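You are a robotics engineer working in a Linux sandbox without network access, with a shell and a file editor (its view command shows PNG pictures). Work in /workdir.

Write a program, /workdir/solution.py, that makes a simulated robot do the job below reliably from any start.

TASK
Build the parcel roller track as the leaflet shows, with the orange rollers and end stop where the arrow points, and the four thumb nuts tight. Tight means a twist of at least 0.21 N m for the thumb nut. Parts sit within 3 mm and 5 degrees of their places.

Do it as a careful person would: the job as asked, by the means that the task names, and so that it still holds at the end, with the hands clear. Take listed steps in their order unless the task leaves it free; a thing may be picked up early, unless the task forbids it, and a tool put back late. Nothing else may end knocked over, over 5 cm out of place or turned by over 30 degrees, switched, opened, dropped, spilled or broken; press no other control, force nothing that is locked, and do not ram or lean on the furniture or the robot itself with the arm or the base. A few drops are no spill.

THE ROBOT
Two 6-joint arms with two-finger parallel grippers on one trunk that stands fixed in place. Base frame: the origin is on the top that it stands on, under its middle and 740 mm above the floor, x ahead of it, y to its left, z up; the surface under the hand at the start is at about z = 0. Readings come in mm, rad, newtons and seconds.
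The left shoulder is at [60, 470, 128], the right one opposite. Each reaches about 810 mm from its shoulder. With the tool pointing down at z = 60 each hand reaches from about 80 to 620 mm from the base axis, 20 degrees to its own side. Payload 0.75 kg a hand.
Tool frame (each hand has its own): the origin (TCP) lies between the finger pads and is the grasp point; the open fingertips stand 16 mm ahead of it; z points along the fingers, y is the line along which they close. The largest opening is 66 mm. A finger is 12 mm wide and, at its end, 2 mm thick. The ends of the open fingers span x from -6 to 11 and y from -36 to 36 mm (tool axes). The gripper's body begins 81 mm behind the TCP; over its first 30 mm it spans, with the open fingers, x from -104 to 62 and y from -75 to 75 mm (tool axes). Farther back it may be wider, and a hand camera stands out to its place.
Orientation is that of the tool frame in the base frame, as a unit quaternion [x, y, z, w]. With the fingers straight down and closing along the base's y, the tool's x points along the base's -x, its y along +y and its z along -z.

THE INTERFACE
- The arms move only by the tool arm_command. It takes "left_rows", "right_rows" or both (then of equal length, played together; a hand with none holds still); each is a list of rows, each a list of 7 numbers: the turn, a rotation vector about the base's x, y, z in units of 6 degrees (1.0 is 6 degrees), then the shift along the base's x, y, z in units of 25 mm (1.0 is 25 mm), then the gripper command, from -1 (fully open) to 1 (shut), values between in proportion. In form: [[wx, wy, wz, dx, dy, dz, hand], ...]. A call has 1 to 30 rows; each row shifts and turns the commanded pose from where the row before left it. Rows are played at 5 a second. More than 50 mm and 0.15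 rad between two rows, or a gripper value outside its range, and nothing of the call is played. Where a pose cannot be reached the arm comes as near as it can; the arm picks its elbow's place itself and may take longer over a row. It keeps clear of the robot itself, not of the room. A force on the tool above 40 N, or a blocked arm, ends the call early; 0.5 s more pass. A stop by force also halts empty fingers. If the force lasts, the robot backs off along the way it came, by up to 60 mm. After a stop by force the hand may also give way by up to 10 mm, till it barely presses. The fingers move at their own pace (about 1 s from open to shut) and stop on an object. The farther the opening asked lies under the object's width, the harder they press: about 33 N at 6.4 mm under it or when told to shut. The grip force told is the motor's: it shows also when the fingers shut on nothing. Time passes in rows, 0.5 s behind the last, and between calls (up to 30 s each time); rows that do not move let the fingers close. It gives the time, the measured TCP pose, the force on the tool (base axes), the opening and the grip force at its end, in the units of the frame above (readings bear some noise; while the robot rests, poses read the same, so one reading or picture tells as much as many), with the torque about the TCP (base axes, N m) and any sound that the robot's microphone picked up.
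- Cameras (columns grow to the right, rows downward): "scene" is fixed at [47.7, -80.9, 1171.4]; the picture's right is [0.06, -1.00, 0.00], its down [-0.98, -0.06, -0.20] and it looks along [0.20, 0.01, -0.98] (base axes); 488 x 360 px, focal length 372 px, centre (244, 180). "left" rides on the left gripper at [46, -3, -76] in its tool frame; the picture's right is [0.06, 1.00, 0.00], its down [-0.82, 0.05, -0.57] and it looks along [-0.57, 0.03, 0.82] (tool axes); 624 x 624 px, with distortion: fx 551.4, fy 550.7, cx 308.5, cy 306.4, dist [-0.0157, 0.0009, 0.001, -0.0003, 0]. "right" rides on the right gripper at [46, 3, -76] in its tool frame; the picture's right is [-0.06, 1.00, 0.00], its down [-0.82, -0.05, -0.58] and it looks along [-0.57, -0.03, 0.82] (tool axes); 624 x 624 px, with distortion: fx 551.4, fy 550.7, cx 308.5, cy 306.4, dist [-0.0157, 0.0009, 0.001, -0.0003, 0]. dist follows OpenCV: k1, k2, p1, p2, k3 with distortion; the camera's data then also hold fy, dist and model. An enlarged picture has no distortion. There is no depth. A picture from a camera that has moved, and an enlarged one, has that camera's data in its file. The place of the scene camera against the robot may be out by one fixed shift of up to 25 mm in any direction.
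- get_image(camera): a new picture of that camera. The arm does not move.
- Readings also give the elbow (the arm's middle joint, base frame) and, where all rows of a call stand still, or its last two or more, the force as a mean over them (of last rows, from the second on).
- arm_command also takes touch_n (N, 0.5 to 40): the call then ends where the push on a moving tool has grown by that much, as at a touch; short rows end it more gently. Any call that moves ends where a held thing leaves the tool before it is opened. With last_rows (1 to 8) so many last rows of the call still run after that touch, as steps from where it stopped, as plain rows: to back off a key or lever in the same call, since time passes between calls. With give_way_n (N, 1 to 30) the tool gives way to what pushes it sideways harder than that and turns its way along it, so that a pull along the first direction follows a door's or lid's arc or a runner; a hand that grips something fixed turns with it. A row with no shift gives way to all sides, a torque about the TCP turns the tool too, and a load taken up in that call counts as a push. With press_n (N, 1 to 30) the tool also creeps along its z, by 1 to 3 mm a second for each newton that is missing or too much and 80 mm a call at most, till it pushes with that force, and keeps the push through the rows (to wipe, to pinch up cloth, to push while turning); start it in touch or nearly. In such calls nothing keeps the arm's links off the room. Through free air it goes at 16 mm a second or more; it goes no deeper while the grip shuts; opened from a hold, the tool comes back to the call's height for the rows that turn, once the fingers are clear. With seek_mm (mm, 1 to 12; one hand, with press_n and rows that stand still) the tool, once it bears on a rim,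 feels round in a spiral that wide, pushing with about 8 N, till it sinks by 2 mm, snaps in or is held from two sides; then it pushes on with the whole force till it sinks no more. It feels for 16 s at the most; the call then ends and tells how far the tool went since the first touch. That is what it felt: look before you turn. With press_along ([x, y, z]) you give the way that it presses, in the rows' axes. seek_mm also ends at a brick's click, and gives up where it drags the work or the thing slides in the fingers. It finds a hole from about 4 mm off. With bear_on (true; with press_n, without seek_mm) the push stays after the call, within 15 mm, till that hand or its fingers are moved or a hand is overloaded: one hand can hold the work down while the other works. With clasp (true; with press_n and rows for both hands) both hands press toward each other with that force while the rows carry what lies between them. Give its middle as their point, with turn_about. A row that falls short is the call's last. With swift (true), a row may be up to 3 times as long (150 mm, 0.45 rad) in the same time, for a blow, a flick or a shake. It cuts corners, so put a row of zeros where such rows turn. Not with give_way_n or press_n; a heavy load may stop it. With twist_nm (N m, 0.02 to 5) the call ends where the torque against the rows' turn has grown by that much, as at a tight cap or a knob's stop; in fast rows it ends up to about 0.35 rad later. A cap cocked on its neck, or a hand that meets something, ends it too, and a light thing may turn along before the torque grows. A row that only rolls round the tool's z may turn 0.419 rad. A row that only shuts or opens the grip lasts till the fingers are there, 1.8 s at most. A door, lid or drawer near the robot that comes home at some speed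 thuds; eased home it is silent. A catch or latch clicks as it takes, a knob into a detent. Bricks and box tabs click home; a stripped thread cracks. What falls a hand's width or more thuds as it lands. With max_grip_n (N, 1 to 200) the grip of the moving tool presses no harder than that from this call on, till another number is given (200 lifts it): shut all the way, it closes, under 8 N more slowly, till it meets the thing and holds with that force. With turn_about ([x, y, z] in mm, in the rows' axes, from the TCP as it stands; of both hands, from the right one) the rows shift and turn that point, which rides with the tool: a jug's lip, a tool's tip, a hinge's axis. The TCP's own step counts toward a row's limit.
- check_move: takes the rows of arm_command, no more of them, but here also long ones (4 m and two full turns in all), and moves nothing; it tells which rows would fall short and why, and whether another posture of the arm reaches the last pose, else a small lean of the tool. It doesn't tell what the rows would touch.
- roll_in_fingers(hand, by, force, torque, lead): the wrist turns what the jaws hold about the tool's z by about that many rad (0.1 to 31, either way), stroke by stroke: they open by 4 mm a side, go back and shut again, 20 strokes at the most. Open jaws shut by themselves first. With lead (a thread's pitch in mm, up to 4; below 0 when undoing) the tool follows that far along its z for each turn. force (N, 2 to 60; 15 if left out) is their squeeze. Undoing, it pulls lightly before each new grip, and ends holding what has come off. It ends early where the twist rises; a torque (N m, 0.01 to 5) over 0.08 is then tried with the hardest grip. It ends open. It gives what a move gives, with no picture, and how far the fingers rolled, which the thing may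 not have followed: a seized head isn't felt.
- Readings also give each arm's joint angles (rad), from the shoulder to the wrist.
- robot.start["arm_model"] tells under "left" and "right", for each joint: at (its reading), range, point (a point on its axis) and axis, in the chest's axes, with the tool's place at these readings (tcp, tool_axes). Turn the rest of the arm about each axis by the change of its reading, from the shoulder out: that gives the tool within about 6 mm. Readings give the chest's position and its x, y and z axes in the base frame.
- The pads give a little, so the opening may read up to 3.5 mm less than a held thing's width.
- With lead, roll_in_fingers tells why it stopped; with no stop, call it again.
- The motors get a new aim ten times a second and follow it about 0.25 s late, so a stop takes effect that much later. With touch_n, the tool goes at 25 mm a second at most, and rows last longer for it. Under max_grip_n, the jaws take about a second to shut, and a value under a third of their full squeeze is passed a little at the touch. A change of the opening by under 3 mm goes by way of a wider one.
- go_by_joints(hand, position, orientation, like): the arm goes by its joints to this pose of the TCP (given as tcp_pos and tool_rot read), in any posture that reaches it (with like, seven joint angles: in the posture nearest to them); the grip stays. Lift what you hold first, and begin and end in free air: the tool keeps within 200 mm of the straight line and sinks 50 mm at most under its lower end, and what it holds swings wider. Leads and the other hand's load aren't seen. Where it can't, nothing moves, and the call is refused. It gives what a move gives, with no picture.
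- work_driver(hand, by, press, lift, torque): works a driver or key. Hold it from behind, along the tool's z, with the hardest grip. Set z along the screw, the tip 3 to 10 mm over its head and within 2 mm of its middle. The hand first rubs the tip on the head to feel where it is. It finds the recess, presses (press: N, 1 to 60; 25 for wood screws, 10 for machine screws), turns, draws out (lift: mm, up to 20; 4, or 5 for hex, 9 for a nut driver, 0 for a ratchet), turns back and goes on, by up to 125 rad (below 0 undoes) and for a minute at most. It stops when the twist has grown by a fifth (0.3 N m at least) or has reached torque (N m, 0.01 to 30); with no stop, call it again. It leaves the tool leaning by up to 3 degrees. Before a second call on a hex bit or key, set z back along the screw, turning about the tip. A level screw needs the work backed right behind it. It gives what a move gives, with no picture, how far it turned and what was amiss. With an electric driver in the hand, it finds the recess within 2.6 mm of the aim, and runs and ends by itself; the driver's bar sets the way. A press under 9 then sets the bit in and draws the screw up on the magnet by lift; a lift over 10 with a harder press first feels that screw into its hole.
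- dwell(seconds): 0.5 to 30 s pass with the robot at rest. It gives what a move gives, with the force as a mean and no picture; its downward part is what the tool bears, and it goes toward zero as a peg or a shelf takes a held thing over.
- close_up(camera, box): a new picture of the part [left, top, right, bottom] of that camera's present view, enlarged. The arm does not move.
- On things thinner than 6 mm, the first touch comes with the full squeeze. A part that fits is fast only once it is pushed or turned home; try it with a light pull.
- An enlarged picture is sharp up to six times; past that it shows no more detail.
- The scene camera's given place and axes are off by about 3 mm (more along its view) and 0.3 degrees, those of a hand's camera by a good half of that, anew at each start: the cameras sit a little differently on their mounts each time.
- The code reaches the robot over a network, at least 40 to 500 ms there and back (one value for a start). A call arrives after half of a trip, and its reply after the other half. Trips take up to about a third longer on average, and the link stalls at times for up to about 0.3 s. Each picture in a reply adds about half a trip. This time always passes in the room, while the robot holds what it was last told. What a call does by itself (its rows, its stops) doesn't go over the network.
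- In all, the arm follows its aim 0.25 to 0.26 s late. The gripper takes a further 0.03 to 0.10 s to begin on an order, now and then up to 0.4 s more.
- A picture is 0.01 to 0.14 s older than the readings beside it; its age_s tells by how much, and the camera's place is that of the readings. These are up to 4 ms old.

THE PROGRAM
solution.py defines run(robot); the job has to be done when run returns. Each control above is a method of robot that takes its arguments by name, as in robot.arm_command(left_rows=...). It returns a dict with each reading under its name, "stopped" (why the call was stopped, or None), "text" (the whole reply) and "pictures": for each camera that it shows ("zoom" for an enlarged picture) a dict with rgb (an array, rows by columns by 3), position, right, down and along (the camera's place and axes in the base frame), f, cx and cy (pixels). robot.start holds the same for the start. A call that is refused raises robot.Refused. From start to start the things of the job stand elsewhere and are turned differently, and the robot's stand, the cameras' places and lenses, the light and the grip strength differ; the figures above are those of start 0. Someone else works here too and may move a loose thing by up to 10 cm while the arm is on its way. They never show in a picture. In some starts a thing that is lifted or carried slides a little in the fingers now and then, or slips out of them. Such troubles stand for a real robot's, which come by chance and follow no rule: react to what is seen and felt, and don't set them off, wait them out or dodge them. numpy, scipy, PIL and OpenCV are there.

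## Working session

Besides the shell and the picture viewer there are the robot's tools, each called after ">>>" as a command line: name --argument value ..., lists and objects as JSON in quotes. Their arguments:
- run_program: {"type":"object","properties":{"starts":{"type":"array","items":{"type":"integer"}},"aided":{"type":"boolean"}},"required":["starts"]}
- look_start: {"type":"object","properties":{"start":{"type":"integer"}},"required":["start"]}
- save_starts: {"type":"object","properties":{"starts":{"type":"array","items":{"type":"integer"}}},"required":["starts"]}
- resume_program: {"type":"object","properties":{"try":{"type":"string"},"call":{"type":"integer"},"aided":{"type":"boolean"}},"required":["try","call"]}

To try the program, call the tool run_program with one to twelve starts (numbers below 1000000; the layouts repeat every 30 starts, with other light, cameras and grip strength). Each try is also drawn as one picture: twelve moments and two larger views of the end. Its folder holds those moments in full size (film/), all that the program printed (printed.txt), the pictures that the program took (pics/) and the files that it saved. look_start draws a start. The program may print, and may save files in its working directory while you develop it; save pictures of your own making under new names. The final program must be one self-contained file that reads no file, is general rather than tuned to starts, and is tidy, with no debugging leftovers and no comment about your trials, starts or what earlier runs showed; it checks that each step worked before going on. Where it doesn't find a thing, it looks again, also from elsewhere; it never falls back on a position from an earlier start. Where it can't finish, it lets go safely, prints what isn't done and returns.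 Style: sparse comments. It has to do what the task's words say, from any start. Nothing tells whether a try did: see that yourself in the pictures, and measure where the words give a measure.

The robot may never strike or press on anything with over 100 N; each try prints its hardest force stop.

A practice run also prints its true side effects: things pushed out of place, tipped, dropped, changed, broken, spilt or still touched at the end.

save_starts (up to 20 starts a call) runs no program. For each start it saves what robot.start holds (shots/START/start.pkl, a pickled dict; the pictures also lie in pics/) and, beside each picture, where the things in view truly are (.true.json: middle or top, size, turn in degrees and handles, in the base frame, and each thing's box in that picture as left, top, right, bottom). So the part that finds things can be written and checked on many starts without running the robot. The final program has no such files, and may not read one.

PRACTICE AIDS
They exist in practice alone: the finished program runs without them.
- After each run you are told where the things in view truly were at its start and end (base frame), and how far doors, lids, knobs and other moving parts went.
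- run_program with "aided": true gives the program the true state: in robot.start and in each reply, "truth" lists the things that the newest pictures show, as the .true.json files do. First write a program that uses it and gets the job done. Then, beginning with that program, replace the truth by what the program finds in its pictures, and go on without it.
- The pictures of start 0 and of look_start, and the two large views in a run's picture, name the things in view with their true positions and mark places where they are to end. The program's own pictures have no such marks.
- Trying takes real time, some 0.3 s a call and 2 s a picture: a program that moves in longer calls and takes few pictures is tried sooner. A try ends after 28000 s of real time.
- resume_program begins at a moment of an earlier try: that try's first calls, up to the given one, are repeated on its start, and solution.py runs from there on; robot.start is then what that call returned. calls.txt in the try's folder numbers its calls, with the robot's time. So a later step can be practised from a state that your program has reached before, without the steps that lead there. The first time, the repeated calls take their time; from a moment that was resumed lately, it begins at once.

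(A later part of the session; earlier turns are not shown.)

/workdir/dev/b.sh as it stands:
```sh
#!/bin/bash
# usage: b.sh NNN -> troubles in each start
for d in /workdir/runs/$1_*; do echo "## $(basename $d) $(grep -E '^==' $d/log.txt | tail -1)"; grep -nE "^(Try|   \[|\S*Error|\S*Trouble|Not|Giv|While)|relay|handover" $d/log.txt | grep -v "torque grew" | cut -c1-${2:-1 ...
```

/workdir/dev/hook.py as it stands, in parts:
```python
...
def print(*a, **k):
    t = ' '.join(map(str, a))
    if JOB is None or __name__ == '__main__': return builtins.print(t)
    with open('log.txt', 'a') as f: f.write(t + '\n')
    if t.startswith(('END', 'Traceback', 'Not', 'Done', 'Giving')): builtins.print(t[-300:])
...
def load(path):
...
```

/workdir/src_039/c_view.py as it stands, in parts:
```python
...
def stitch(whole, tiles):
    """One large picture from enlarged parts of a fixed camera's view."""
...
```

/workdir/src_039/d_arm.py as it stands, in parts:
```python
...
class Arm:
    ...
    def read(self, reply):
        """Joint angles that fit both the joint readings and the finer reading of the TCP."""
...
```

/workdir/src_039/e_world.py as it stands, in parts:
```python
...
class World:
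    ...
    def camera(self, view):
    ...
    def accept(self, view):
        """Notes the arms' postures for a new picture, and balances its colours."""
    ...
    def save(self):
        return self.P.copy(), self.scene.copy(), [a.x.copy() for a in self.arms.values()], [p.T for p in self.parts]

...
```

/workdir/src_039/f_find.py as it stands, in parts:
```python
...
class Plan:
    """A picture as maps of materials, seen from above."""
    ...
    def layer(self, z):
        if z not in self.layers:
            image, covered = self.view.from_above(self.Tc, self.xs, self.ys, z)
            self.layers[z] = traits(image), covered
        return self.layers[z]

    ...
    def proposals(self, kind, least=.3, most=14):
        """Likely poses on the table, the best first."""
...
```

>>> run_program --starts '[120,121,122,123,124,125,126,127,128,129,130,131]'

```text
start 120: the program ran to its end; ended at 1485 s after 992 calls; force stops 0; side effects: none; picture: runs/040_start120/film.png
truly, at the start (base frame, mm): track bed middle [218.0, 5.0, 39.0], turned 80.0 degrees; notched rail middle [306.0, 244.0, 15.0], turned 179.0 degrees; guide bar middle [355.0, 298.0, 8.0], turned 4.0 degrees; spacer middle [356.0, 67.0, 6.0], turned -172.0 degrees; notched rail middle [329.0, -208.0, 15.0], turned -7.0 degrees; guide bar middle [381.0, -270.0, 8.0], turned 0.0 degrees; spacer middle [486.0, -307.0, 6.0], turned -76.0 degrees; end stop middle [464.0, 29.0, 12.0], turned 14.0 degrees; steel roller middle [257.0, 400.0, 24.0], turned 0.0 degrees; steel roller middle [257.0, -380.0, 24.0], turned 0.0 degrees; steel roller middle [369.0, 400.0, 24.0], turned 0.0 degrees; steel roller middle [371.0, -380.0, 24.0], turned 0.0 degrees; steel roller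 middle [425.0, 400.0, 24.0], turned 0.0 degrees; brake roller middle [315.0, 400.0, 24.0], turned 0.0 degrees; brake roller middle [313.0, -380.0, 24.0], turned 0.0 degrees; thumb nut middle [493.0, 162.0, 8.0], turned -49.0 degrees
truly, at the end (base frame, mm): track bed middle [217.0, 5.0, 39.0], turned 80.0 degrees; notched rail middle [159.0, 15.0, 26.0], turned 80.0 degrees; guide bar middle [159.0, 15.0, 49.0], turned -100.0 degrees; spacer middle [251.0, -146.0, 63.0], turned -168.0 degrees; notched rail middle [276.0, -6.0, 26.0], turned 80.0 degrees; guide bar middle [276.0, -6.0, 49.0], turned 80.0 degrees; end stop middle [243.0, 145.0, 69.0], turned 80.0 degrees; steel roller middle [226.0, 39.0, 33.0], turned 80.0 degrees; steel roller middle [200.0, -102.0, 33.0], turned -100.0 degrees; steel roller middle [220.0, 5.0, 33.0], turned 80.0 degrees; steel roller middle [206.0, -67.0, 33.0], turned -100.0 degrees; steel roller middle [213.0, -31.0, 33.0], turned 80.0 degrees; brake roller middle [239.0, 111.0, 33.0], turned 80.0 degrees; brake roller middle [232.0, 75.0, 33.0], turned -100.0 degrees; thumb nut middle [302.0, 134.0, 76.0], turned 50.0 degrees; thumb nut middle [184.0, 156.0, 76.0], turned -105.0 degrees
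Done: the track is built and its nuts are tight.
END call 992 t 1484.9 cpu 120 MB 233

start 121: the program ran to its end; ended at 1478 s after 1021 calls; force stops 0; side effects: none; picture: runs/040_start121/film.png
truly, at the start (base frame, mm): track bed middle [204.0, 79.0, 39.0], turned -96.0 degrees; notched rail middle [320.0, 287.0, 15.0], turned 2.0 degrees; guide bar middle [474.0, 500.0, 8.0], turned 83.0 degrees; spacer middle [386.0, 140.0, 6.0], turned 113.0 degrees; notched rail middle [322.0, -174.0, 15.0], turned -1.0 degrees; guide bar middle [248.0, -228.0, 8.0], turned 4.0 degrees; spacer middle [408.0, -77.0, 6.0], turned -4.0 degrees; end stop middle [432.0, 83.0, 12.0], turned 0.0 degrees; steel roller middle [207.0, 450.0, 24.0], turned 0.0 degrees; steel roller middle [207.0, -330.0, 24.0], turned 0.0 degrees; steel roller middle [319.0, 450.0, 24.0], turned 0.0 degrees; steel roller middle [321.0, -330.0, 24.0], turned 0.0 degrees; steel roller middle [375.0, 450.0, 24.0], turned 0.0 degrees; brake roller middle [265.0, 450.0, 24.0], turned 0.0 degrees; brake roller middle [263.0, -330.0, 24.0], turned 0.0 degrees; thumb nut middle [358.0, 49.0, 8.0], turned -74.0 degrees
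truly, at the end (base frame, mm): track bed middle [204.0, 78.0, 39.0], turned -96.0 degrees; notched rail middle [264.0, 73.0, 26.0], turned -96.0 degrees; guide bar middle [264.0, 73.0, 49.0], turned -96.0 degrees; spacer middle [159.0, 226.0, 63.0], turned 62.0 degrees; notched rail middle [144.0, 85.0, 26.0], turned 84.0 degrees; guide bar middle [145.0, 85.0, 49.0], turned 84.0 degrees; end stop middle [190.0, -62.0, 69.0], turned 84.0 degrees; steel roller middle [216.0, 187.0, 33.0], turned 84.0 degrees; steel roller middle [205.0, 79.0, 33.0], turned -96.0 degrees; steel roller middle [212.0, 150.0, 33.0], turned 84.0 degrees; steel roller middle [202.0, 43.0, 33.0], turned -96.0 degrees; steel roller middle [208.0, 115.0, 33.0], turned 84.0 degrees; brake roller middle [197.0, 7.0, 33.0], turned 85.0 degrees; brake roller middle [194.0, -28.0, 33.0], turned -96.0 degrees; thumb nut middle [279.0, 214.0, 76.0], turned 45.0 degrees; thumb nut middle [159.0, 226.0, 76.0], turned -75.0 degrees
Done: the track is built and its nuts are tight.
END call 1021 t 1477.6 cpu 117 MB 225

start 122: the program ran to its end; ended at 1919 s after 1029 calls; force stops 0; side effects: none; picture: runs/040_start122/film.png
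truly, at the start (base frame, mm): track bed middle [194.0, 13.0, 39.0], turned 98.0 degrees; notched rail middle [302.0, 223.0, 15.0], turned 3.0 degrees; guide bar middle [249.0, 285.0, 8.0], turned -179.0 degrees; spacer middle [503.0, 190.0, 6.0], turned -90.0 degrees; notched rail middle [423.0, -226.0, 15.0], turned -3.0 degrees; guide bar middle [381.0, -270.0, 8.0], turned 0.0 degrees; spacer middle [422.0, -134.0, 6.0], turned 160.0 degrees; end stop middle [481.0, -22.0, 12.0], turned 7.0 degrees; steel roller middle [257.0, 400.0, 24.0], turned 0.0 degrees; steel roller middle [257.0, -380.0, 24.0], turned 0.0 degrees; steel roller middle [369.0, 400.0, 24.0], turned 0.0 degrees; steel roller middle [371.0, -380.0, 24.0], turned 0.0 degrees; steel roller middle [425.0, 400.0, 24.0], turned 0.0 degrees; brake roller middle [315.0, 400.0, 24.0], turned 0.0 degrees; brake roller middle [313.0, -380.0, 24.0], turned 0.0 degrees; thumb nut middle [563.0, 451.0, 8.0], turned 1.0 degrees
truly, at the end (base frame, mm): track bed middle [194.0, 13.0, 39.0], turned 98.0 degrees; notched rail middle [254.0, 21.0, 26.0], turned -82.0 degrees; guide bar middle [253.0, 21.0, 49.0], turned 98.0 degrees; spacer middle [154.0, -136.0, 63.0], turned 172.0 degrees; notched rail middle [135.0, 5.0, 26.0], turned 98.0 degrees; guide bar middle [135.0, 5.0, 49.0], turned 98.0 degrees; spacer middle [273.0, -120.0, 63.0], turned -150.0 degrees; end stop middle [174.0, 154.0, 69.0], turned 98.0 degrees; steel roller middle [201.0, -23.0, 33.0], turned 98.0 degrees; steel roller middle [206.0, -58.0, 33.0], turned -82.0 degrees; steel roller middle [196.0, 13.0, 33.0], turned 97.0 degrees; steel roller middle [210.0, -95.0, 33.0], turned -82.0 degrees; steel roller middle [191.0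, 49.0, 33.0], turned 98.0 degrees; brake roller middle [181.0, 120.0, 33.0], turned 98.0 degrees; brake roller middle [186.0, 84.0, 33.0], turned -82.0 degrees; thumb nut middle [234.0, 162.0, 76.0], turned 70.0 degrees
Done: the track is built and its nuts are tight.
END call 1029 t 1918.5 cpu 131 MB 231

start 123: the program ran to its end; ended at 1568 s after 1013 calls; force stops 0; side effects: none; picture: runs/040_start123/film.png
truly, at the start (base frame, mm): track bed middle [224.0, 5.0, 39.0], turned 96.0 degrees; notched rail middle [381.0, 254.0, 15.0], turned -1.0 degrees; guide bar middle [354.0, 305.0, 8.0], turned -2.0 degrees; spacer middle [427.0, -114.0, 6.0], turned 64.0 degrees; notched rail middle [347.0, -227.0, 15.0], turned 2.0 degrees; guide bar middle [328.0, -278.0, 8.0], turned 5.0 degrees; spacer middle [397.0, 40.0, 6.0], turned 45.0 degrees; end stop middle [487.0, -15.0, 12.0], turned -6.0 degrees; steel roller middle [257.0, 400.0, 24.0], turned 0.0 degrees; steel roller middle [257.0, -380.0, 24.0], turned 0.0 degrees; steel roller middle [369.0, 400.0, 24.0], turned 0.0 degrees; steel roller middle [425.0, 400.0, 24.0], turned 0.0 degrees; brake roller middle [315.0, 400.0, 24.0], turned 0.0 degrees; brake roller middle [313.0, -380.0, 24.0], turned 0.0 degrees; thumb nut middle [541.0, 384.0, 8.0], turned 8.0 degrees; thumb nut middle [379.0, 142.0, 8.0], turned -140.0 degrees
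truly, at the end (base frame, mm): track bed middle [223.0, 6.0, 39.0], turned 96.0 degrees; notched rail middle [283.0, 12.0, 26.0], turned -84.0 degrees; guide bar middle [284.0, 11.0, 49.0], turned -84.0 degrees; spacer middle [178.0, -141.0, 63.0], turned 117.0 degrees; notched rail middle [164.0, 0.0, 26.0], turned 96.0 degrees; guide bar middle [164.0, 0.0, 49.0], turned 96.0 degrees; spacer middle [298.0, -130.0, 63.0], turned 77.0 degrees; end stop middle [209.0, 147.0, 69.0], turned 96.0 degrees; steel roller middle [222.0, 42.0, 33.0], turned 96.0 degrees; steel roller middle [231.0, -66.0, 33.0], turned -84.0 degrees; steel roller middle [225.0, 6.0, 33.0], turned 96.0 degrees; steel roller middle [235.0, -102.0, 33.0], turned -84.0 degrees; steel roller middle [228.0, -29.0, 33.0], turned 96.0 degrees; brake roller middle [214.0, 114.0, 33.0], turned 96.0 degrees; brake roller middle [218.0, 78.0, 33.0], turned -84.0 degrees; thumb nut middle [269.0, 153.0, 76.0], turned 67.0 degrees
Done: the track is built and its nuts are tight.
END call 1013 t 1568.2 cpu 116 MB 230

start 124: the program ran to its end; ended at 2256 s after 1323 calls; force stops 0; side effects: none; picture: runs/040_start124/film.png
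truly, at the start (base frame, mm): track bed middle [232.0, 25.0, 39.0], turned -75.0 degrees; notched rail middle [358.0, 242.0, 15.0], turned -5.0 degrees; guide bar middle [441.0, 305.0, 8.0], turned -1.0 degrees; spacer middle [476.0, -131.0, 6.0], turned 32.0 degrees; notched rail middle [381.0, -215.0, 15.0], turned 0.0 degrees; guide bar middle [330.0, -261.0, 8.0], turned 3.0 degrees; spacer middle [434.0, -135.0, 6.0], turned 7.0 degrees; end stop middle [422.0, -32.0, 12.0], turned 145.0 degrees; steel roller middle [257.0, 400.0, 24.0], turned 0.0 degrees; steel roller middle [257.0, -380.0, 24.0], turned 0.0 degrees; steel roller middle [369.0, 400.0, 24.0], turned 0.0 degrees; steel roller middle [371.0, -380.0, 24.0], turned 0.0 degrees; steel roller middle [425.0, 400.0, 24.0], turned 0.0 degrees; brake roller middle [315.0, 400.0, 24.0], turned 0.0 degrees; brake roller middle [313.0, -380.0, 24.0], turned 0.0 degrees; thumb nut middle [398.0, 177.0, 8.0], turned -152.0 degrees
truly, at the end (base frame, mm): track bed middle [233.0, 25.0, 39.0], turned -75.0 degrees; notched rail middle [290.0, 40.0, 26.0], turned -75.0 degrees; guide bar middle [290.0, 41.0, 49.0], turned -75.0 degrees; notched rail middle [175.0, 11.0, 26.0], turned 105.0 degrees; guide bar middle [175.0, 11.0, 49.0], turned 105.0 degrees; spacer middle [254.0, 178.0, 63.0], turned 51.0 degrees; end stop middle [268.0, -112.0, 69.0], turned 105.0 degrees; steel roller middle [213.0, 95.0, 33.0], turned 104.0 degrees; steel roller middle [240.0, -10.0, 33.0], turned -76.0 degrees; steel roller middle [204.0, 130.0, 33.0], turned 104.0 degrees; steel roller middle [231.0, 25.0, 33.0], turned 104.0 degrees; steel roller middle [222.0, 60.0, 33.0], turned 104.0 degrees; brake roller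 middle [249.0, -44.0, 33.0], turned 104.0 degrees; brake roller middle [259.0, -80.0, 33.0], turned -76.0 degrees; thumb nut middle [139.0, 148.0, 76.0], turned -104.0 degrees; thumb nut middle [326.0, -97.0, 76.0], turned -60.0 degrees
Done: the track is built and its nuts are tight.
END call 1323 t 2255.5 cpu 191 MB 231

start 125: the program ran to its end; ended at 73 s after 37 calls; force stops 0; side effects: none; picture: runs/040_start125/film.png
truly, at the start (base frame, mm): track bed middle [288.0, 44.0, 39.0], turned 94.0 degrees; notched rail middle [320.0, 243.0, 15.0], turned 179.0 degrees; guide bar middle [263.0, 295.0, 8.0], turned 177.0 degrees; spacer middle [583.0, 271.0, 6.0], turned -23.0 degrees; notched rail middle [299.0, -213.0, 15.0], turned 3.0 degrees; guide bar middle [425.0, -263.0, 8.0], turned 1.0 degrees; spacer middle [310.0, -150.0, 6.0], turned 173.0 degrees; end stop middle [478.0, 14.0, 12.0], turned 6.0 degrees; steel roller middle [257.0, 400.0, 24.0], turned 0.0 degrees; steel roller middle [257.0, -380.0, 24.0], turned 0.0 degrees; steel roller middle [369.0, 400.0, 24.0], turned 0.0 degrees; steel roller middle [371.0, -380.0, 24.0], turned 0.0 degrees; steel roller middle [425.0, 400.0, 24.0], turned 0.0 degrees; brake roller middle [315.0, 400.0, 24.0], turned 0.0 degrees; brake roller middle [313.0, -380.0, 24.0], turned 0.0 degrees; thumb nut middle [415.0, 105.0, 8.0], turned 22.0 degrees
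truly, at the end (base frame, mm): track bed middle [288.0, 44.0, 39.0], turned 94.0 degrees; notched rail middle [320.0, 243.0, 15.0], turned 179.0 degrees; guide bar middle [263.0, 295.0, 8.0], turned 177.0 degrees; spacer middle [583.0, 271.0, 6.0], turned -23.0 degrees; notched rail middle [299.0, -213.0, 15.0], turned 3.0 degrees; guide bar middle [425.0, -263.0, 8.0], turned 1.0 degrees; spacer middle [310.0, -150.0, 6.0], turned 173.0 degrees; end stop middle [478.0, 14.0, 12.0], turned 6.0 degrees; steel roller middle [257.0, -380.0, 24.0], turned 0.0 degrees; steel roller middle [369.0, 400.0, 24.0], turned 0.0 degrees; steel roller middle [371.0, -380.0, 24.0], turned 0.0 degrees; steel roller middle [425.0, 400.0, 24.0], turned 0.0 degrees; brake roller middle [315.0, 400.0, 24.0], turned 0.0 degrees; brake roller middle [313.0, -380.0, 24.0], turned 0.0 degrees; thumb nut middle [415.0, 105.0, 8.0], turned 22.0 degrees; thumb nut middle [416.0, 51.0, 8.0], turned 70.0 degrees
Giving up: the track bed is not to be seen
Not done: notched rail, notched rail, guide bar, guide bar, end stop, brake roller, brake roller, steel roller, steel roller, steel roller, steel roller, steel roller, thumb nut, thumb nut, thumb nut, thumb nut, spacer, spacer
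END call 37 t 72.6 cpu 49 MB 189

start 126: the program ran to its end; ended at 1775 s after 1144 calls; force stops 0; side effects: none; picture: runs/040_start126/film.png
truly, at the start (base frame, mm): track bed middle [293.0, 2.0, 39.0], turned -88.0 degrees; notched rail middle [275.0, 224.0, 15.0], turned 4.0 degrees; guide bar middle [400.0, 302.0, 8.0], turned -2.0 degrees; spacer middle [101.0, 64.0, 6.0], turned 119.0 degrees; notched rail middle [343.0, -232.0, 15.0], turned -1.0 degrees; guide bar middle [437.0, -281.0, 8.0], turned -1.0 degrees; spacer middle [437.0, 112.0, 6.0], turned -160.0 degrees; end stop middle [491.0, 7.0, 12.0], turned -5.0 degrees; steel roller middle [257.0, 400.0, 24.0], turned 0.0 degrees; steel roller middle [257.0, -380.0, 24.0], turned 0.0 degrees; steel roller middle [369.0, 400.0, 24.0], turned 0.0 degrees; steel roller middle [371.0, -380.0, 24.0], turned 0.0 degrees; steel roller middle [425.0, 400.0, 24.0], turned 0.0 degrees; brake roller middle [315.0, 400.0, 24.0], turned 0.0 degrees; brake roller middle [313.0, -380.0, 24.0], turned 0.0 degrees; thumb nut middle [612.0, 328.0, 8.0], turned -19.0 degrees
truly, at the end (base frame, mm): track bed middle [293.0, 2.0, 39.0], turned -88.0 degrees; notched rail middle [353.0, 4.0, 26.0], turned -88.0 degrees; guide bar middle [232.0, 0.0, 49.0], turned -88.0 degrees; notched rail middle [234.0, -1.0, 26.0], turned 92.0 degrees; guide bar middle [353.0, 3.0, 49.0], turned 92.0 degrees; spacer middle [347.0, 146.0, 63.0], turned 158.0 degrees; end stop middle [298.0, -140.0, 69.0], turned -88.0 degrees; steel roller middle [291.0, 109.0, 33.0], turned 92.0 degrees; steel roller middle [296.0, -34.0, 33.0], turned -88.0 degrees; steel roller middle [291.0, 74.0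, 33.0], turned 92.0 degrees; steel roller middle [294.0, 2.0, 33.0], turned -88.0 degrees; steel roller middle [292.0, 38.0, 33.0], turned 92.0 degrees; brake roller middle [295.0, -70.0, 33.0], turned -88.0 degrees; brake roller middle [298.0, -107.0, 33.0], turned -88.0 degrees; thumb nut middle [347.0, 146.0, 76.0], turned -178.0 degrees; thumb nut middle [227.0, 141.0, 76.0], turned -21.0 degrees
Done: the track is built and its nuts are tight.
END call 1144 t 1774.6 cpu 136 MB 231

start 127: the program ran to its end; ended at 1624 s after 1127 calls; force stops 0; side effects: none; picture: runs/040_start127/film.png
truly, at the start (base frame, mm): track bed middle [309.0, 37.0, 39.0], turned -94.0 degrees; notched rail middle [280.0, 234.0, 15.0], turned -2.0 degrees; guide bar middle [272.0, 283.0, 8.0], turned -4.0 degrees; spacer middle [139.0, 138.0, 6.0], turned -72.0 degrees; notched rail middle [378.0, -221.0, 15.0], turned 0.0 degrees; guide bar middle [393.0, -264.0, 8.0], turned 1.0 degrees; spacer middle [105.0, -119.0, 6.0], turned -156.0 degrees; end stop middle [501.0, -14.0, 12.0], turned -4.0 degrees; steel roller middle [257.0, 400.0, 24.0], turned 0.0 degrees; steel roller middle [369.0, 400.0, 24.0], turned 0.0 degrees; steel roller middle [371.0, -380.0, 24.0], turned 0.0 degrees; steel roller middle [425.0, 400.0, 24.0], turned 0.0 degrees; brake roller middle [315.0, 400.0, 24.0], turned 0.0 degrees; brake roller middle [313.0, -380.0, 24.0], turned 0.0 degrees; thumb nut middle [519.0, 304.0, 8.0], turned -55.0 degrees; thumb nut middle [434.0, -61.0, 8.0], turned 44.0 degrees
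truly, at the end (base frame, mm): track bed middle [309.0, 37.0, 39.0], turned -94.0 degrees; notched rail middle [370.0, 33.0, 26.0], turned 86.0 degrees; guide bar middle [370.0, 34.0, 49.0], turned 86.0 degrees; notched rail middle [250.0, 41.0, 26.0], turned 86.0 degrees; guide bar middle [250.0, 41.0, 49.0], turned 86.0 degrees; spacer middle [378.0, 175.0, 63.0], turned -161.0 degrees; end stop middle [301.0, -105.0, 69.0], turned -94.0 degrees; steel roller middle [314.0, 109.0, 33.0], turned 86.0 degrees; steel roller middle [311.0, 37.0, 33.0], turned -94.0 degrees; steel roller middle [316.0, 145.0, 33.0], turned 86.0 degrees; steel roller middle [307.0, 1.0, 33.0], turned -94.0 degrees; steel roller middle [312.0, 73.0, 33.0], turned 86.0 degrees; brake roller middle [305.0, -34.0, 33.0], turned -94.0 degrees; brake roller middle [303.0, -70.0, 33.0], turned -94.0 degrees; thumb nut middle [379.0, 175.0, 76.0], turned -12.0 degrees; thumb nut middle [360.0, -108.0, 76.0], turned 114.0 degrees
Done: the track is built and its nuts are tight.
END call 1127 t 1623.7 cpu 148 MB 254

start 128: the program ran to its end; ended at 2177 s after 1243 calls; force stops 0; side effects: none; picture: runs/040_start128/film.png
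truly, at the start (base frame, mm): track bed middle [251.0, 60.0, 39.0], turned -90.0 degrees; notched rail middle [170.0, 300.0, 15.0], turned -1.0 degrees; guide bar middle [371.0, 353.0, 8.0], turned 3.0 degrees; spacer middle [126.0, 101.0, 6.0], turned 112.0 degrees; notched rail middle [310.0, -142.0, 15.0], turned 2.0 degrees; guide bar middle [102.0, -237.0, 8.0], turned -180.0 degrees; spacer middle [125.0, 201.0, 6.0], turned -112.0 degrees; end stop middle [415.0, 148.0, 12.0], turned -175.0 degrees; steel roller middle [207.0, 450.0, 24.0], turned 0.0 degrees; steel roller middle [207.0, -330.0, 24.0], turned 0.0 degrees; steel roller middle [319.0, 450.0, 24.0], turned 0.0 degrees; steel roller middle [321.0, -330.0, 24.0], turned 0.0 degrees; steel roller middle [375.0, 450.0, 24.0], turned 0.0 degrees; brake roller middle [265.0, 450.0, 24.0], turned 0.0 degrees; brake roller middle [263.0, -330.0, 24.0], turned 0.0 degrees; thumb nut middle [436.0, -15.0, 8.0], turned 126.0 degrees
truly, at the end (base frame, mm): track bed middle [250.0, 61.0, 39.0], turned -90.0 degrees; notched rail middle [309.0, 62.0, 26.0], turned -90.0 degrees; guide bar middle [310.0, 61.0, 49.0], turned -89.0 degrees; spacer middle [188.0, 203.0, 63.0], turned 97.0 degrees; notched rail middle [191.0, 61.0, 26.0], turned 91.0 degrees; guide bar middle [190.0, 60.0, 49.0], turned -90.0 degrees; spacer middle [308.0, 203.0, 63.0], turned -157.0 degrees; end stop middle [251.0, -81.0, 69.0], turned -90.0 degrees; steel roller middle [248.0, 97.0, 33.0], turned -89.0 degrees; steel roller middle [249.0, 61.0, 33.0], turned -89.0 degrees; steel roller middle [248.0, 169.0, 33.0], turned 90.0 degrees; steel roller middle [249.0, 25.0, 33.0], turned -89.0 degrees; steel roller middle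 [248.0, 133.0, 33.0], turned 90.0 degrees; brake roller middle [249.0, -11.0, 33.0], turned 91.0 degrees; brake roller middle [250.0, -47.0, 33.0], turned -89.0 degrees; thumb nut middle [311.0, -81.0, 76.0], turned 28.0 degrees
Not done: spacer
END call 1243 t 2176.8 cpu 301 MB 258

start 129: the program ran to its end; ended at 1919 s after 1221 calls; force stops 0; side effects: none; picture: runs/040_start129/film.png
truly, at the start (base frame, mm): track bed middle [300.0, 14.0, 39.0], turned -88.0 degrees; notched rail middle [315.0, 216.0, 15.0], turned -4.0 degrees; guide bar middle [346.0, 272.0, 8.0], turned 1.0 degrees; spacer middle [134.0, -194.0, 6.0], turned 53.0 degrees; notched rail middle [381.0, -215.0, 15.0], turned 0.0 degrees; guide bar middle [360.0, -256.0, 8.0], turned 2.0 degrees; end stop middle [448.0, 1.0, 12.0], turned -10.0 degrees; steel roller middle [257.0, 400.0, 24.0], turned 0.0 degrees; steel roller middle [257.0, -380.0, 24.0], turned 0.0 degrees; steel roller middle [369.0, 400.0, 24.0], turned 0.0 degrees; steel roller middle [371.0, -380.0, 24.0], turned 0.0 degrees; steel roller middle [425.0, 400.0, 24.0], turned 0.0 degrees; brake roller middle [315.0, 400.0, 24.0], turned 0.0 degrees; brake roller middle [313.0, -380.0, 24.0], turned 0.0 degrees; thumb nut middle [440.0, 120.0, 8.0], turned -171.0 degrees; thumb nut middle [583.0, 262.0, 8.0], turned 54.0 degrees
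truly, at the end (base frame, mm): track bed middle [300.0, 14.0, 39.0], turned -88.0 degrees; notched rail middle [359.0, 17.0, 26.0], turned -88.0 degrees; guide bar middle [360.0, 16.0, 49.0], turned -88.0 degrees; notched rail middle [240.0, 12.0, 26.0], turned 92.0 degrees; guide bar middle [241.0, 12.0, 49.0], turned 92.0 degrees; spacer middle [354.0, 158.0, 63.0], turned -95.0 degrees; end stop middle [305.0, -128.0, 69.0], turned -88.0 degrees; steel roller middle [295.0, 123.0, 33.0], turned 92.0 degrees; steel roller middle [301.0, -22.0, 33.0], turned -88.0 degrees; steel roller middle [297.0, 87.0, 33.0], turned 92.0 degrees; steel roller middle [300.0, 15.0, 33.0], turned -88.0 degrees; steel roller middle [299.0, 51.0, 33.0], turned 92.0 degrees; brake roller middle [301.0, -58.0, 33.0], turned -88.0 degrees; brake roller middle [304.0, -93.0, 33.0], turned -88.0 degrees; thumb nut middle [235.0, 154.0, 76.0], turned -66.0 degrees; thumb nut middle [355.0, 158.0, 76.0], turned -88.0 degrees
Done: the track is built and its nuts are tight.
END call 1221 t 1919.2 cpu 177 MB 238

start 130: the program ran to its end; ended at 2007 s after 1262 calls; force stops 0; side effects: none; picture: runs/040_start130/film.png
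truly, at the start (base frame, mm): track bed middle [177.0, 0.0, 39.0], turned -84.0 degrees; notched rail middle [274.0, 234.0, 15.0], turned 172.0 degrees; guide bar middle [555.0, 302.0, 8.0], turned 176.0 degrees; notched rail middle [385.0, -223.0, 15.0], turned 2.0 degrees; guide bar middle [332.0, -267.0, 8.0], turned -1.0 degrees; end stop middle [483.0, -18.0, 12.0], turned -10.0 degrees; steel roller middle [257.0, 400.0, 24.0], turned 0.0 degrees; steel roller middle [257.0, -380.0, 24.0], turned 0.0 degrees; steel roller middle [369.0, 400.0, 24.0], turned 0.0 degrees; steel roller middle [371.0, -380.0, 24.0], turned 0.0 degrees; steel roller middle [425.0, 400.0, 24.0], turned 0.0 degrees; brake roller middle [315.0, 400.0, 24.0], turned 0.0 degrees; brake roller middle [313.0, -380.0, 24.0], turned 0.0 degrees; thumb nut middle [340.0, 44.0, 8.0], turned -141.0 degrees; thumb nut middle [424.0, 77.0, 8.0], turned 168.0 degrees; thumb nut middle [460.0, -168.0, 8.0], turned -151.0 degrees
truly, at the end (base frame, mm): track bed middle [178.0, 0.0, 39.0], turned -84.0 degrees; notched rail middle [237.0, 6.0, 26.0], turned 96.0 degrees; guide bar middle [237.0, 7.0, 49.0], turned 96.0 degrees; spacer middle [223.0, 147.0, 63.0], turned 118.0 degrees; notched rail middle [119.0, -6.0, 26.0], turned 96.0 degrees; guide bar middle [118.0, -7.0, 49.0], turned 96.0 degrees; end stop middle [191.0, -142.0, 69.0], turned -84.0 degrees; steel roller middle [169.0, 71.0, 33.0], turned 96.0 degrees; steel roller middle [176.0, 0.0, 33.0], turned -84.0 degrees; steel roller middle [173.0, 35.0, 33.0], turned 96.0 degrees; steel roller middle [180.0, -36.0, 33.0], turned -84.0 degrees; steel roller middle [165.0, 108.0, 33.0], turned 96.0 degrees; brake roller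 middle [184.0, -72.0, 33.0], turned 96.0 degrees; brake roller middle [187.0, -108.0, 33.0], turned -84.0 degrees; thumb nut middle [223.0, 147.0, 76.0], turned -17.0 degrees; thumb nut middle [104.0, 135.0, 76.0], turned -118.0 degrees
Done: the track is built and its nuts are tight.
END call 1262 t 2007.4 cpu 216 MB 254

start 131: the program ran to its end; ended at 1635 s after 1077 calls; force stops 0; side effects: none; picture: runs/040_start131/film.png
truly, at the start (base frame, mm): track bed middle [295.0, -4.0, 39.0], turned -86.0 degrees; notched rail middle [377.0, 253.0, 15.0], turned 0.0 degrees; guide bar middle [368.0, 292.0, 8.0], turned 0.0 degrees; spacer middle [441.0, 156.0, 6.0], turned 119.0 degrees; notched rail middle [381.0, -215.0, 15.0], turned 0.0 degrees; guide bar middle [245.0, -262.0, 8.0], turned 175.0 degrees; spacer middle [132.0, -40.0, 6.0], turned 118.0 degrees; end stop middle [488.0, -36.0, 12.0], turned 5.0 degrees; steel roller middle [257.0, 400.0, 24.0], turned 0.0 degrees; steel roller middle [257.0, -380.0, 24.0], turned 0.0 degrees; steel roller middle [369.0, 400.0, 24.0], turned 0.0 degrees; steel roller middle [371.0, -380.0, 24.0], turned 0.0 degrees; steel roller middle [425.0, 400.0, 24.0], turned 0.0 degrees; brake roller middle [315.0, 400.0, 24.0], turned 0.0 degrees; brake roller middle [313.0, -380.0, 24.0], turned 0.0 degrees; thumb nut middle [373.0, 203.0, 8.0], turned -5.0 degrees
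truly, at the end (base frame, mm): track bed middle [295.0, -4.0, 39.0], turned -86.0 degrees; notched rail middle [355.0, -1.0, 26.0], turned -86.0 degrees; guide bar middle [354.0, -1.0, 49.0], turned 94.0 degrees; notched rail middle [235.0, -9.0, 26.0], turned 94.0 degrees; guide bar middle [235.0, -7.0, 49.0], turned -86.0 degrees; spacer middle [225.0, 133.0, 63.0], turned 90.0 degrees; end stop middle [303.0, -146.0, 69.0], turned 94.0 degrees; steel roller middle [290.0, 31.0, 33.0], turned 94.0 degrees; steel roller middle [295.0, -41.0, 33.0], turned -86.0 degrees; steel roller middle [285.0, 103.0, 33.0], turned 94.0 degrees; steel roller middle [292.0, -5.0, 33.0], turned -86.0 degrees; steel roller middle [288.0, 67.0, 33.0], turned 94.0 degrees; brake roller middle [297.0, -78.0, 33.0], turned -86.0 degrees; brake roller middle [299.0, -112.0, 33.0], turned -86.0 degrees; thumb nut middle [225.0, 134.0, 76.0], turned 115.0 degrees; thumb nut middle [345.0, 141.0, 76.0], turned -113.0 degrees
Done: the track is built and its nuts are tight.
END call 1077 t 1634.8 cpu 133 MB 246
```

```bash
cd /workdir; cat runs/040_start125/log.txt | head -40; ls runs/040_start125 runs/040_start125/pics | head -60; dev/b.sh 040
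```

```text
   acquire rail True [ 312. -206.    0.]
   acquire rail False [0. 0. 0.]
   acquire rail False [0. 0. 0.]
   acquire rail False [0. 0. 0.]
   acquire bar True [ 439. -255.   -0.]
   acquire bar True [271. 302.   0.]
   acquire stop True [488.  22.  -0.]
   acquire orange True [ 330. -376.   24.]
   acquire orange False [0. 0. 0.]
   acquire steel True [377. 407.  24.]
   acquire steel False [0. 0. 0.]
   acquire steel True [ 387. -385.   24.]
   acquire steel True [ 273. -378.   24.]
   acquire steel False [0. 0. 0.]
   acquire steel False [0. 0. 0.]
   acquire steel False [0. 0. 0.]
   acquire steel False [0. 0. 0.]
   acquire steel False [0. 0. 0.]
   acquire steel False [0. 0. 0.]
   acquire steel False [0. 0. 0.]
   acquire steel False [0. 0. 0.]
   acquire steel False [0. 0. 0.]
   acquire steel False [0. 0. 0.]
   acquire nut True [428.  57.  -0.]
   acquire nut True [ 435. -146.   -0.]
   acquire nut True [424. -92.  -0.]
   acquire nut True [426. 110.  -0.]
   acquire spacer True [593. 278.  -0.]
   acquire spacer True [ 324. -147.   -0.]
   acquire rail False [0. 0. 0.]
   acquire rail False [0. 0. 0.]
   acquire rail False [0. 0. 0.]
   acquire steel False [0. 0. 0.]
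   acquire steel False [0. 0. 0.]
   acquire steel False [0. 0. 0.]
   acquire steel False [0. 0. 0.]
   acquire steel False [0. 0. 0.]
   acquire steel False [0. 0. 0.]
   acquire steel False [0. 0. 0.]
   acquire steel False [0. 0. 0.]
runs/040_start125:
calls.txt
film
film.png
log.txt
moves.pkl
pics
printed.txt
solution.py
state_0037_end.pkl

runs/040_start125/pics:
000_left.json
000_left.png
000_right.json
000_right.png
000_scene.json
000_scene.png
005_zoom.json
005_zoom.png
006_zoom.json
006_zoom.png
007_zoom.json
007_zoom.png
008_zoom.json
008_zoom.png
009_zoom.json
009_zoom.png
010_zoom.json
010_zoom.png
011_zoom.json
011_zoom.png
012_zoom.json
012_zoom.png
013_zoom.json
013_zoom.png
014_scene.json
014_scene.png
015_zoom.json
015_zoom.png
017_zoom.json
017_zoom.png
018_zoom.json
018_zoom.png
019_zoom.json
019_zoom.png
020_zoom.json
020_zoom.png
021_zoom.json
021_zoom.png
022_zoom.json
022_zoom.png
023_zoom.json
023_zoom.png
024_zoom.json
024_zoom.png
025_scene.json
025_scene.png
026_zoom.json
026_zoom.png
## 040_start120 == nut call 865 t 1276 lost ['nut']
628:Trying again: the thumb nut is not where it was
## 040_start121 == nut call 909 t 1295 lost []
## 040_start122 == nut call 908 t 1676 lost []
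## 040_start123 == nut call 900 t 1365 lost []
## 040_start124 == nut call 1198 t 2003 lost []
155:Trying again: the steel roller is not where it was
460:Trying again: the guide bar does not go in
657:  pick spacer at [ 434. -135.   -0.] cost 13.7: right x1 face0 tilt0 relay(140,-75)
895:  pick nut at [488. 147.   0.] cost 14.6: left x-2 face0 tilt10 relay(140,-75)
## 040_start125 
55:Giving up: the track bed is not to be seen
56:Not done: notched rail, notched rail, guide bar, guide bar, end stop, brake roller, brake roller, steel roller, steel roller, s
## 040_start126 == nut call 1020 t 1557 lost []
755:  pick nut at [613. 329.   0.] cost 12.9: left x-2 face0 tilt10 relay(140,120)
## 040_start127 == nut call 998 t 1416 lost []
408:Trying again: the end stop is not to be seen in the fingers
790:Trying again: the thumb nut has to be taken another way
## 040_start128 == nut call 1121 t 1957 lost []
119:Trying again: the notched rail is not where it was
254:Trying again: the steel roller has to be taken another way
293:Trying again: no arm can bring a steel roller to its place
823:  pick nut at [442. -17.  -0.] cost 13.9: right x4 face0 tilt20 relay(110,-180)
892:  pick nut at [385.  -2.  -0.] cost 13.0: left x2 face0 tilt10 relay(125,120)
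967:Not done: spacer
## 040_start129 == nut call 1071 t 1660 lost []
363:Trying again: the guide bar is not where it was
909:  pick nut at [588. 260.  -0.] cost 14.3: left x4 face0 tilt20 relay(110,150)
912:Trying again: the thumb nut has to be taken another way
918:  pick nut at [588. 260.  -0.] cost 15.4: left x-6 face0 tilt30 relay(110,150)
## 040_start130 == nut call 1153 t 1812 lost []
140:Trying again: the notched rail is not to be seen in the fingers
166:  pick rail at [276. 240.   8.] cost 34.0: left x92 face90 tilt45 handover(320) > right x1 face0 tilt0 goal [ 0. 60. 11.]
524:Trying again: the end stop is not to be seen in the fingers
525:   [620] arm_command stopped=stopped in row 1 (right hand): the held thing left the tool | 
526:Trying again: the left arm stopped in row 1 (right hand): the held thing left the tool; the commanded pose is now the measured
## 040_start131 == nut call 965 t 1450 lost []
```

View /workdir/runs/040_start125/film.png

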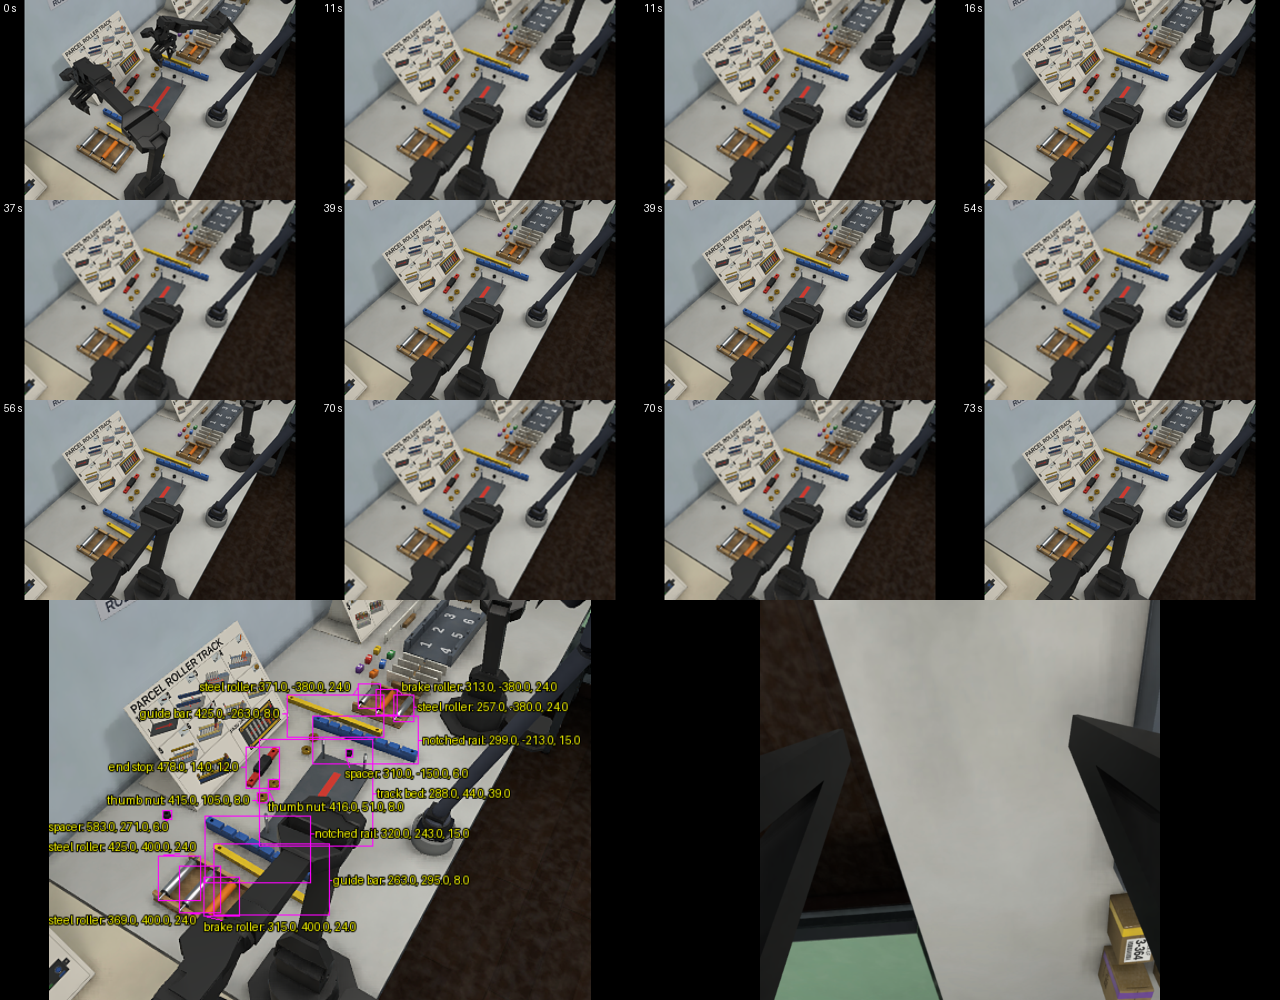

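```bash
cd /workdir; cat dev/st.py; ls dev; cat > dev/v1.py <<'EOF'
exec(open('/workdir/dev/st.py').read())
import json, glob
from PIL import Image
def pic(p):
    d = json.load(open(p[:-4] + '.json')); d['rgb'] = np.array(Image.open(p).convert('RGB')); return d
run = 'runs/040_start125'
J, n = load(run + '/state_0037_end.pkl'); W = J.world
tiles = [pic(run + '/pics/%03d_zoom.png' % i) for i in range(5, 14)] 
print(tiles[0].keys())
v = stitch(pic(run + '/pics/014_scene.png'), tiles)
W.whites = {}
for p in W.parts: p.lost = True
W.accept(v); print(W.whites)
Image.fromarray(v.rgb).save('view/a.png')
P = Plan(v, W.camera(v)[0])
print([(T[:2,3].round(), round(s,2)) for T, s in P.proposals('bed', .1)])
(r, b, l), c = P.layer(10)
i, j = int((300-20)/1.5), int((50+560)/1.5)
print(r[i-6:i+6:2, j-6:j+6:2], b[i-6:i+6:2, j-6:j+6:2], l[i-6:i+6:2, j-6:j+6:2])
EOF
python3 dev/v1.py
```

```text
import glob,sys
exec(''.join(open(f).read() for f in sorted(glob.glob('/workdir/src/*.py'))))
VERBOSE=True
exec(open('/workdir/dev/hook.py').read())
sys.path.insert(0,'/workdir/dev'); from mont import mont
008_start0.pkl
008_start19.pkl
008_start3.pkl
008_start8.pkl
__pycache__
b.sh
c1.py
c2.py
dims.py
e1.py
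e2.py
ed.py
ex.py
f1.py
f2.py
g0.py
g1.py
g2.pkl
g2.py
g3.pkl
g3.py
g4.py
hook.py
k0.py
l.sh
lib.py
m1.py
m2.py
m3.py
m4.py
m5.py
m6.py
m7.py
mk.sh
mont.py
n1.py
n2.py
n3.py
n4.py
names.py
s1.py
s2.py
s3.py
s4.py
show.py
sl.py
st.py
t1.py
t10.py
t2.py
t20.py
t21.py
t22.py
t23.py
t24.py
t25.py
t3.py
t30.py
t31.py
t32.py
t33.py
t34.py
t35.py
t36.py
t37.py
t38.py
t39.py
t4.py
t5.py
t6.py
t7.py
t8.py
t9.py
th.py
v0.py
w1.py
w2.py
w3.py
w4.py
w5.py
x1.py
x2.py
x3.py
x4.py
x5.py
x6.py
x7.py
x8.py
x9.py
xx.py
zoom.py
dict_keys(['position', 'right', 'down', 'along', 'f', 'cx', 'cy', 'age_s', 'rgb'])
{'scene': array([145., 150., 150.])}
[(array([484.,  46.]), np.float64(0.45)), (array([304., -62.]), np.float64(0.45)), (array([305.,  32.]), np.float64(0.45)), (array([492., -17.]), np.float64(0.43)), (array([317., -60.]), np.float64(0.38)), (array([292.,  24.]), np.float64(0.36)), (array([479., -17.]), np.float64(0.26)), (array([570.,  74.]), np.float64(0.22)), (array([497.,  49.]), np.float64(0.2)), (array([593., -74.]), np.float64(0.18)), (array([ 614., -200.]), np.float64(0.17)), (array([476., 100.]), np.float64(0.16)), (array([ 578., -167.]), np.float64(0.12)), (array([ 602., -146.]), np.float64(0.11))]
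[[ 0.    0.01  0.   -0.01 -0.02  0.01]
 [ 0.   -0.   -0.02 -0.02 -0.02 -0.04]
 [-0.03 -0.03 -0.03 -0.02  0.   -0.  ]
 [-0.05 -0.04  0.   -0.02 -0.01 -0.02]
 [-0.06 -0.05 -0.04 -0.02 -0.   -0.04]
 [-0.04 -0.02 -0.02 -0.04 -0.02  0.  ]] [[0.04 0.04 0.04 0.04 0.   0.02]
 [0.04 0.02 0.04 0.04 0.02 0.04]
 [0.02 0.02 0.04 0.05 0.05 0.06]
 [0.02 0.02 0.04 0.02 0.06 0.04]
 [0.02 0.03 0.02 0.04 0.02 0.04]
 [0.02 0.02 0.04 0.02 0.03 0.04]] [[0.27 0.26 0.27 0.26 0.27 0.28]
 [0.26 0.26 0.27 0.27 0.27 0.24]
 [0.27 0.26 0.26 0.26 0.27 0.26]
 [0.26 0.27 0.26 0.26 0.26 0.26]
 [0.27 0.27 0.27 0.27 0.27 0.27]
 [0.26 0.26 0.27 0.26 0.27 0.27]]
```

View /workdir/view/a.png

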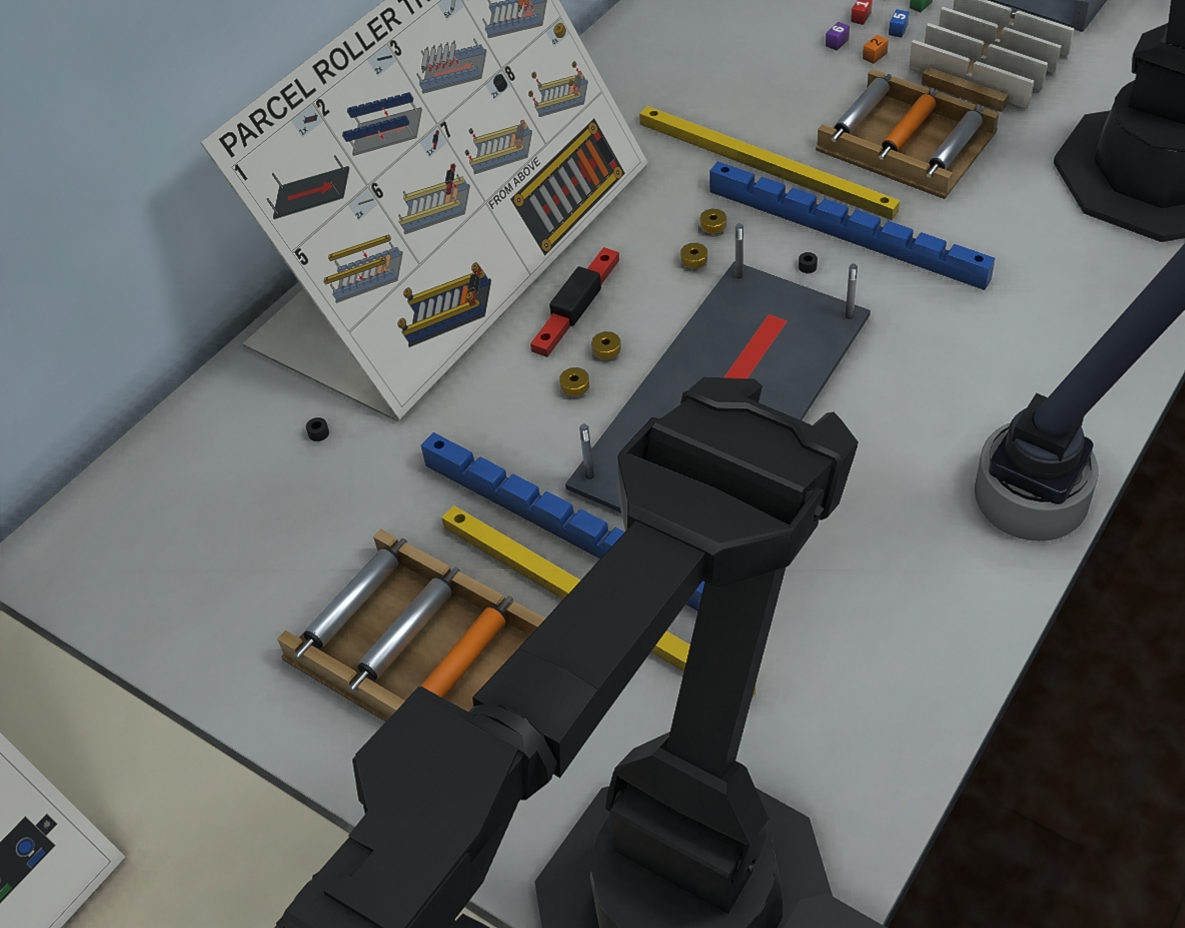

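>>> save_starts --starts '[1000,1001,1002,1003,1004,1005,1006,1007,1008,1009,1010,1011,1012,1013,1014,1015,1016,1017,1018,1019]'

```text
shots/1000: start.pkl, pics/000_scene.true.json, pics/000_right.true.json, pics/000_left.true.json
shots/1001: start.pkl, pics/000_scene.true.json, pics/000_right.true.json, pics/000_left.true.json
shots/1002: start.pkl, pics/000_scene.true.json, pics/000_right.true.json, pics/000_left.true.json
shots/1003: start.pkl, pics/000_scene.true.json, pics/000_right.true.json, pics/000_left.true.json
shots/1004: start.pkl, pics/000_scene.true.json, pics/000_right.true.json, pics/000_left.true.json
shots/1005: start.pkl, pics/000_scene.true.json, pics/000_right.true.json, pics/000_left.true.json
shots/1006: start.pkl, pics/000_scene.true.json, pics/000_right.true.json, pics/000_left.true.json
shots/1007: start.pkl, pics/000_scene.true.json, pics/000_right.true.json, pics/000_left.true.json
shots/1008: start.pkl, pics/000_scene.true.json, pics/000_right.true.json, pics/000_left.true.json
shots/1009: start.pkl, pics/000_scene.true.json, pics/000_right.true.json, pics/000_left.true.json
shots/1010: start.pkl, pics/000_scene.true.json, pics/000_right.true.json, pics/000_left.true.json
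shots/1011: start.pkl, pics/000_scene.true.json, pics/000_right.true.json, pics/000_left.true.json
shots/1012: start.pkl, pics/000_scene.true.json, pics/000_right.true.json, pics/000_left.true.json
shots/1013: start.pkl, pics/000_scene.true.json, pics/000_right.true.json, pics/000_left.true.json
shots/1014: start.pkl, pics/000_scene.true.json, pics/000_right.true.json, pics/000_left.true.json
shots/1015: start.pkl, pics/000_scene.true.json, pics/000_right.true.json, pics/000_left.true.json
shots/1016: start.pkl, pics/000_scene.true.json, pics/000_right.true.json, pics/000_left.true.json
shots/1017: start.pkl, pics/000_scene.true.json, pics/000_right.true.json, pics/000_left.true.json
shots/1018: start.pkl, pics/000_scene.true.json, pics/000_right.true.json, pics/000_left.true.json
shots/1019: start.pkl, pics/000_scene.true.json, pics/000_right.true.json, pics/000_left.true.json
```

>>> save_starts --starts '[1020,1021,1022,1023,1024,1025,1026,1027,1028,1029,1030,1031,1032,1033,1034,1035,1036,1037,1038,1039]'

```text
shots/1020: start.pkl, pics/000_scene.true.json, pics/000_right.true.json, pics/000_left.true.json
shots/1021: start.pkl, pics/000_scene.true.json, pics/000_right.true.json, pics/000_left.true.json
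shots/1022: start.pkl, pics/000_scene.true.json, pics/000_right.true.json, pics/000_left.true.json
shots/1023: start.pkl, pics/000_scene.true.json, pics/000_right.true.json, pics/000_left.true.json
shots/1024: start.pkl, pics/000_scene.true.json, pics/000_right.true.json, pics/000_left.true.json
shots/1025: start.pkl, pics/000_scene.true.json, pics/000_right.true.json, pics/000_left.true.json
shots/1026: start.pkl, pics/000_scene.true.json, pics/000_right.true.json, pics/000_left.true.json
shots/1027: start.pkl, pics/000_scene.true.json, pics/000_right.true.json, pics/000_left.true.json
shots/1028: start.pkl, pics/000_scene.true.json, pics/000_right.true.json, pics/000_left.true.json
shots/1029: start.pkl, pics/000_scene.true.json, pics/000_right.true.json, pics/000_left.true.json
shots/1030: start.pkl, pics/000_scene.true.json, pics/000_right.true.json, pics/000_left.true.json
shots/1031: start.pkl, pics/000_scene.true.json, pics/000_right.true.json, pics/000_left.true.json
shots/1032: start.pkl, pics/000_scene.true.json, pics/000_right.true.json, pics/000_left.true.json
shots/1033: start.pkl, pics/000_scene.true.json, pics/000_right.true.json, pics/000_left.true.json
shots/1034: start.pkl, pics/000_scene.true.json, pics/000_right.true.json, pics/000_left.true.json
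shots/1035: start.pkl, pics/000_scene.true.json, pics/000_right.true.json, pics/000_left.true.json
shots/1036: start.pkl, pics/000_scene.true.json, pics/000_right.true.json, pics/000_left.true.json
shots/1037: start.pkl, pics/000_scene.true.json, pics/000_right.true.json, pics/000_left.true.json
shots/1038: start.pkl, pics/000_scene.true.json, pics/000_right.true.json, pics/000_left.true.json
shots/1039: start.pkl, pics/000_scene.true.json, pics/000_right.true.json, pics/000_left.true.json
```

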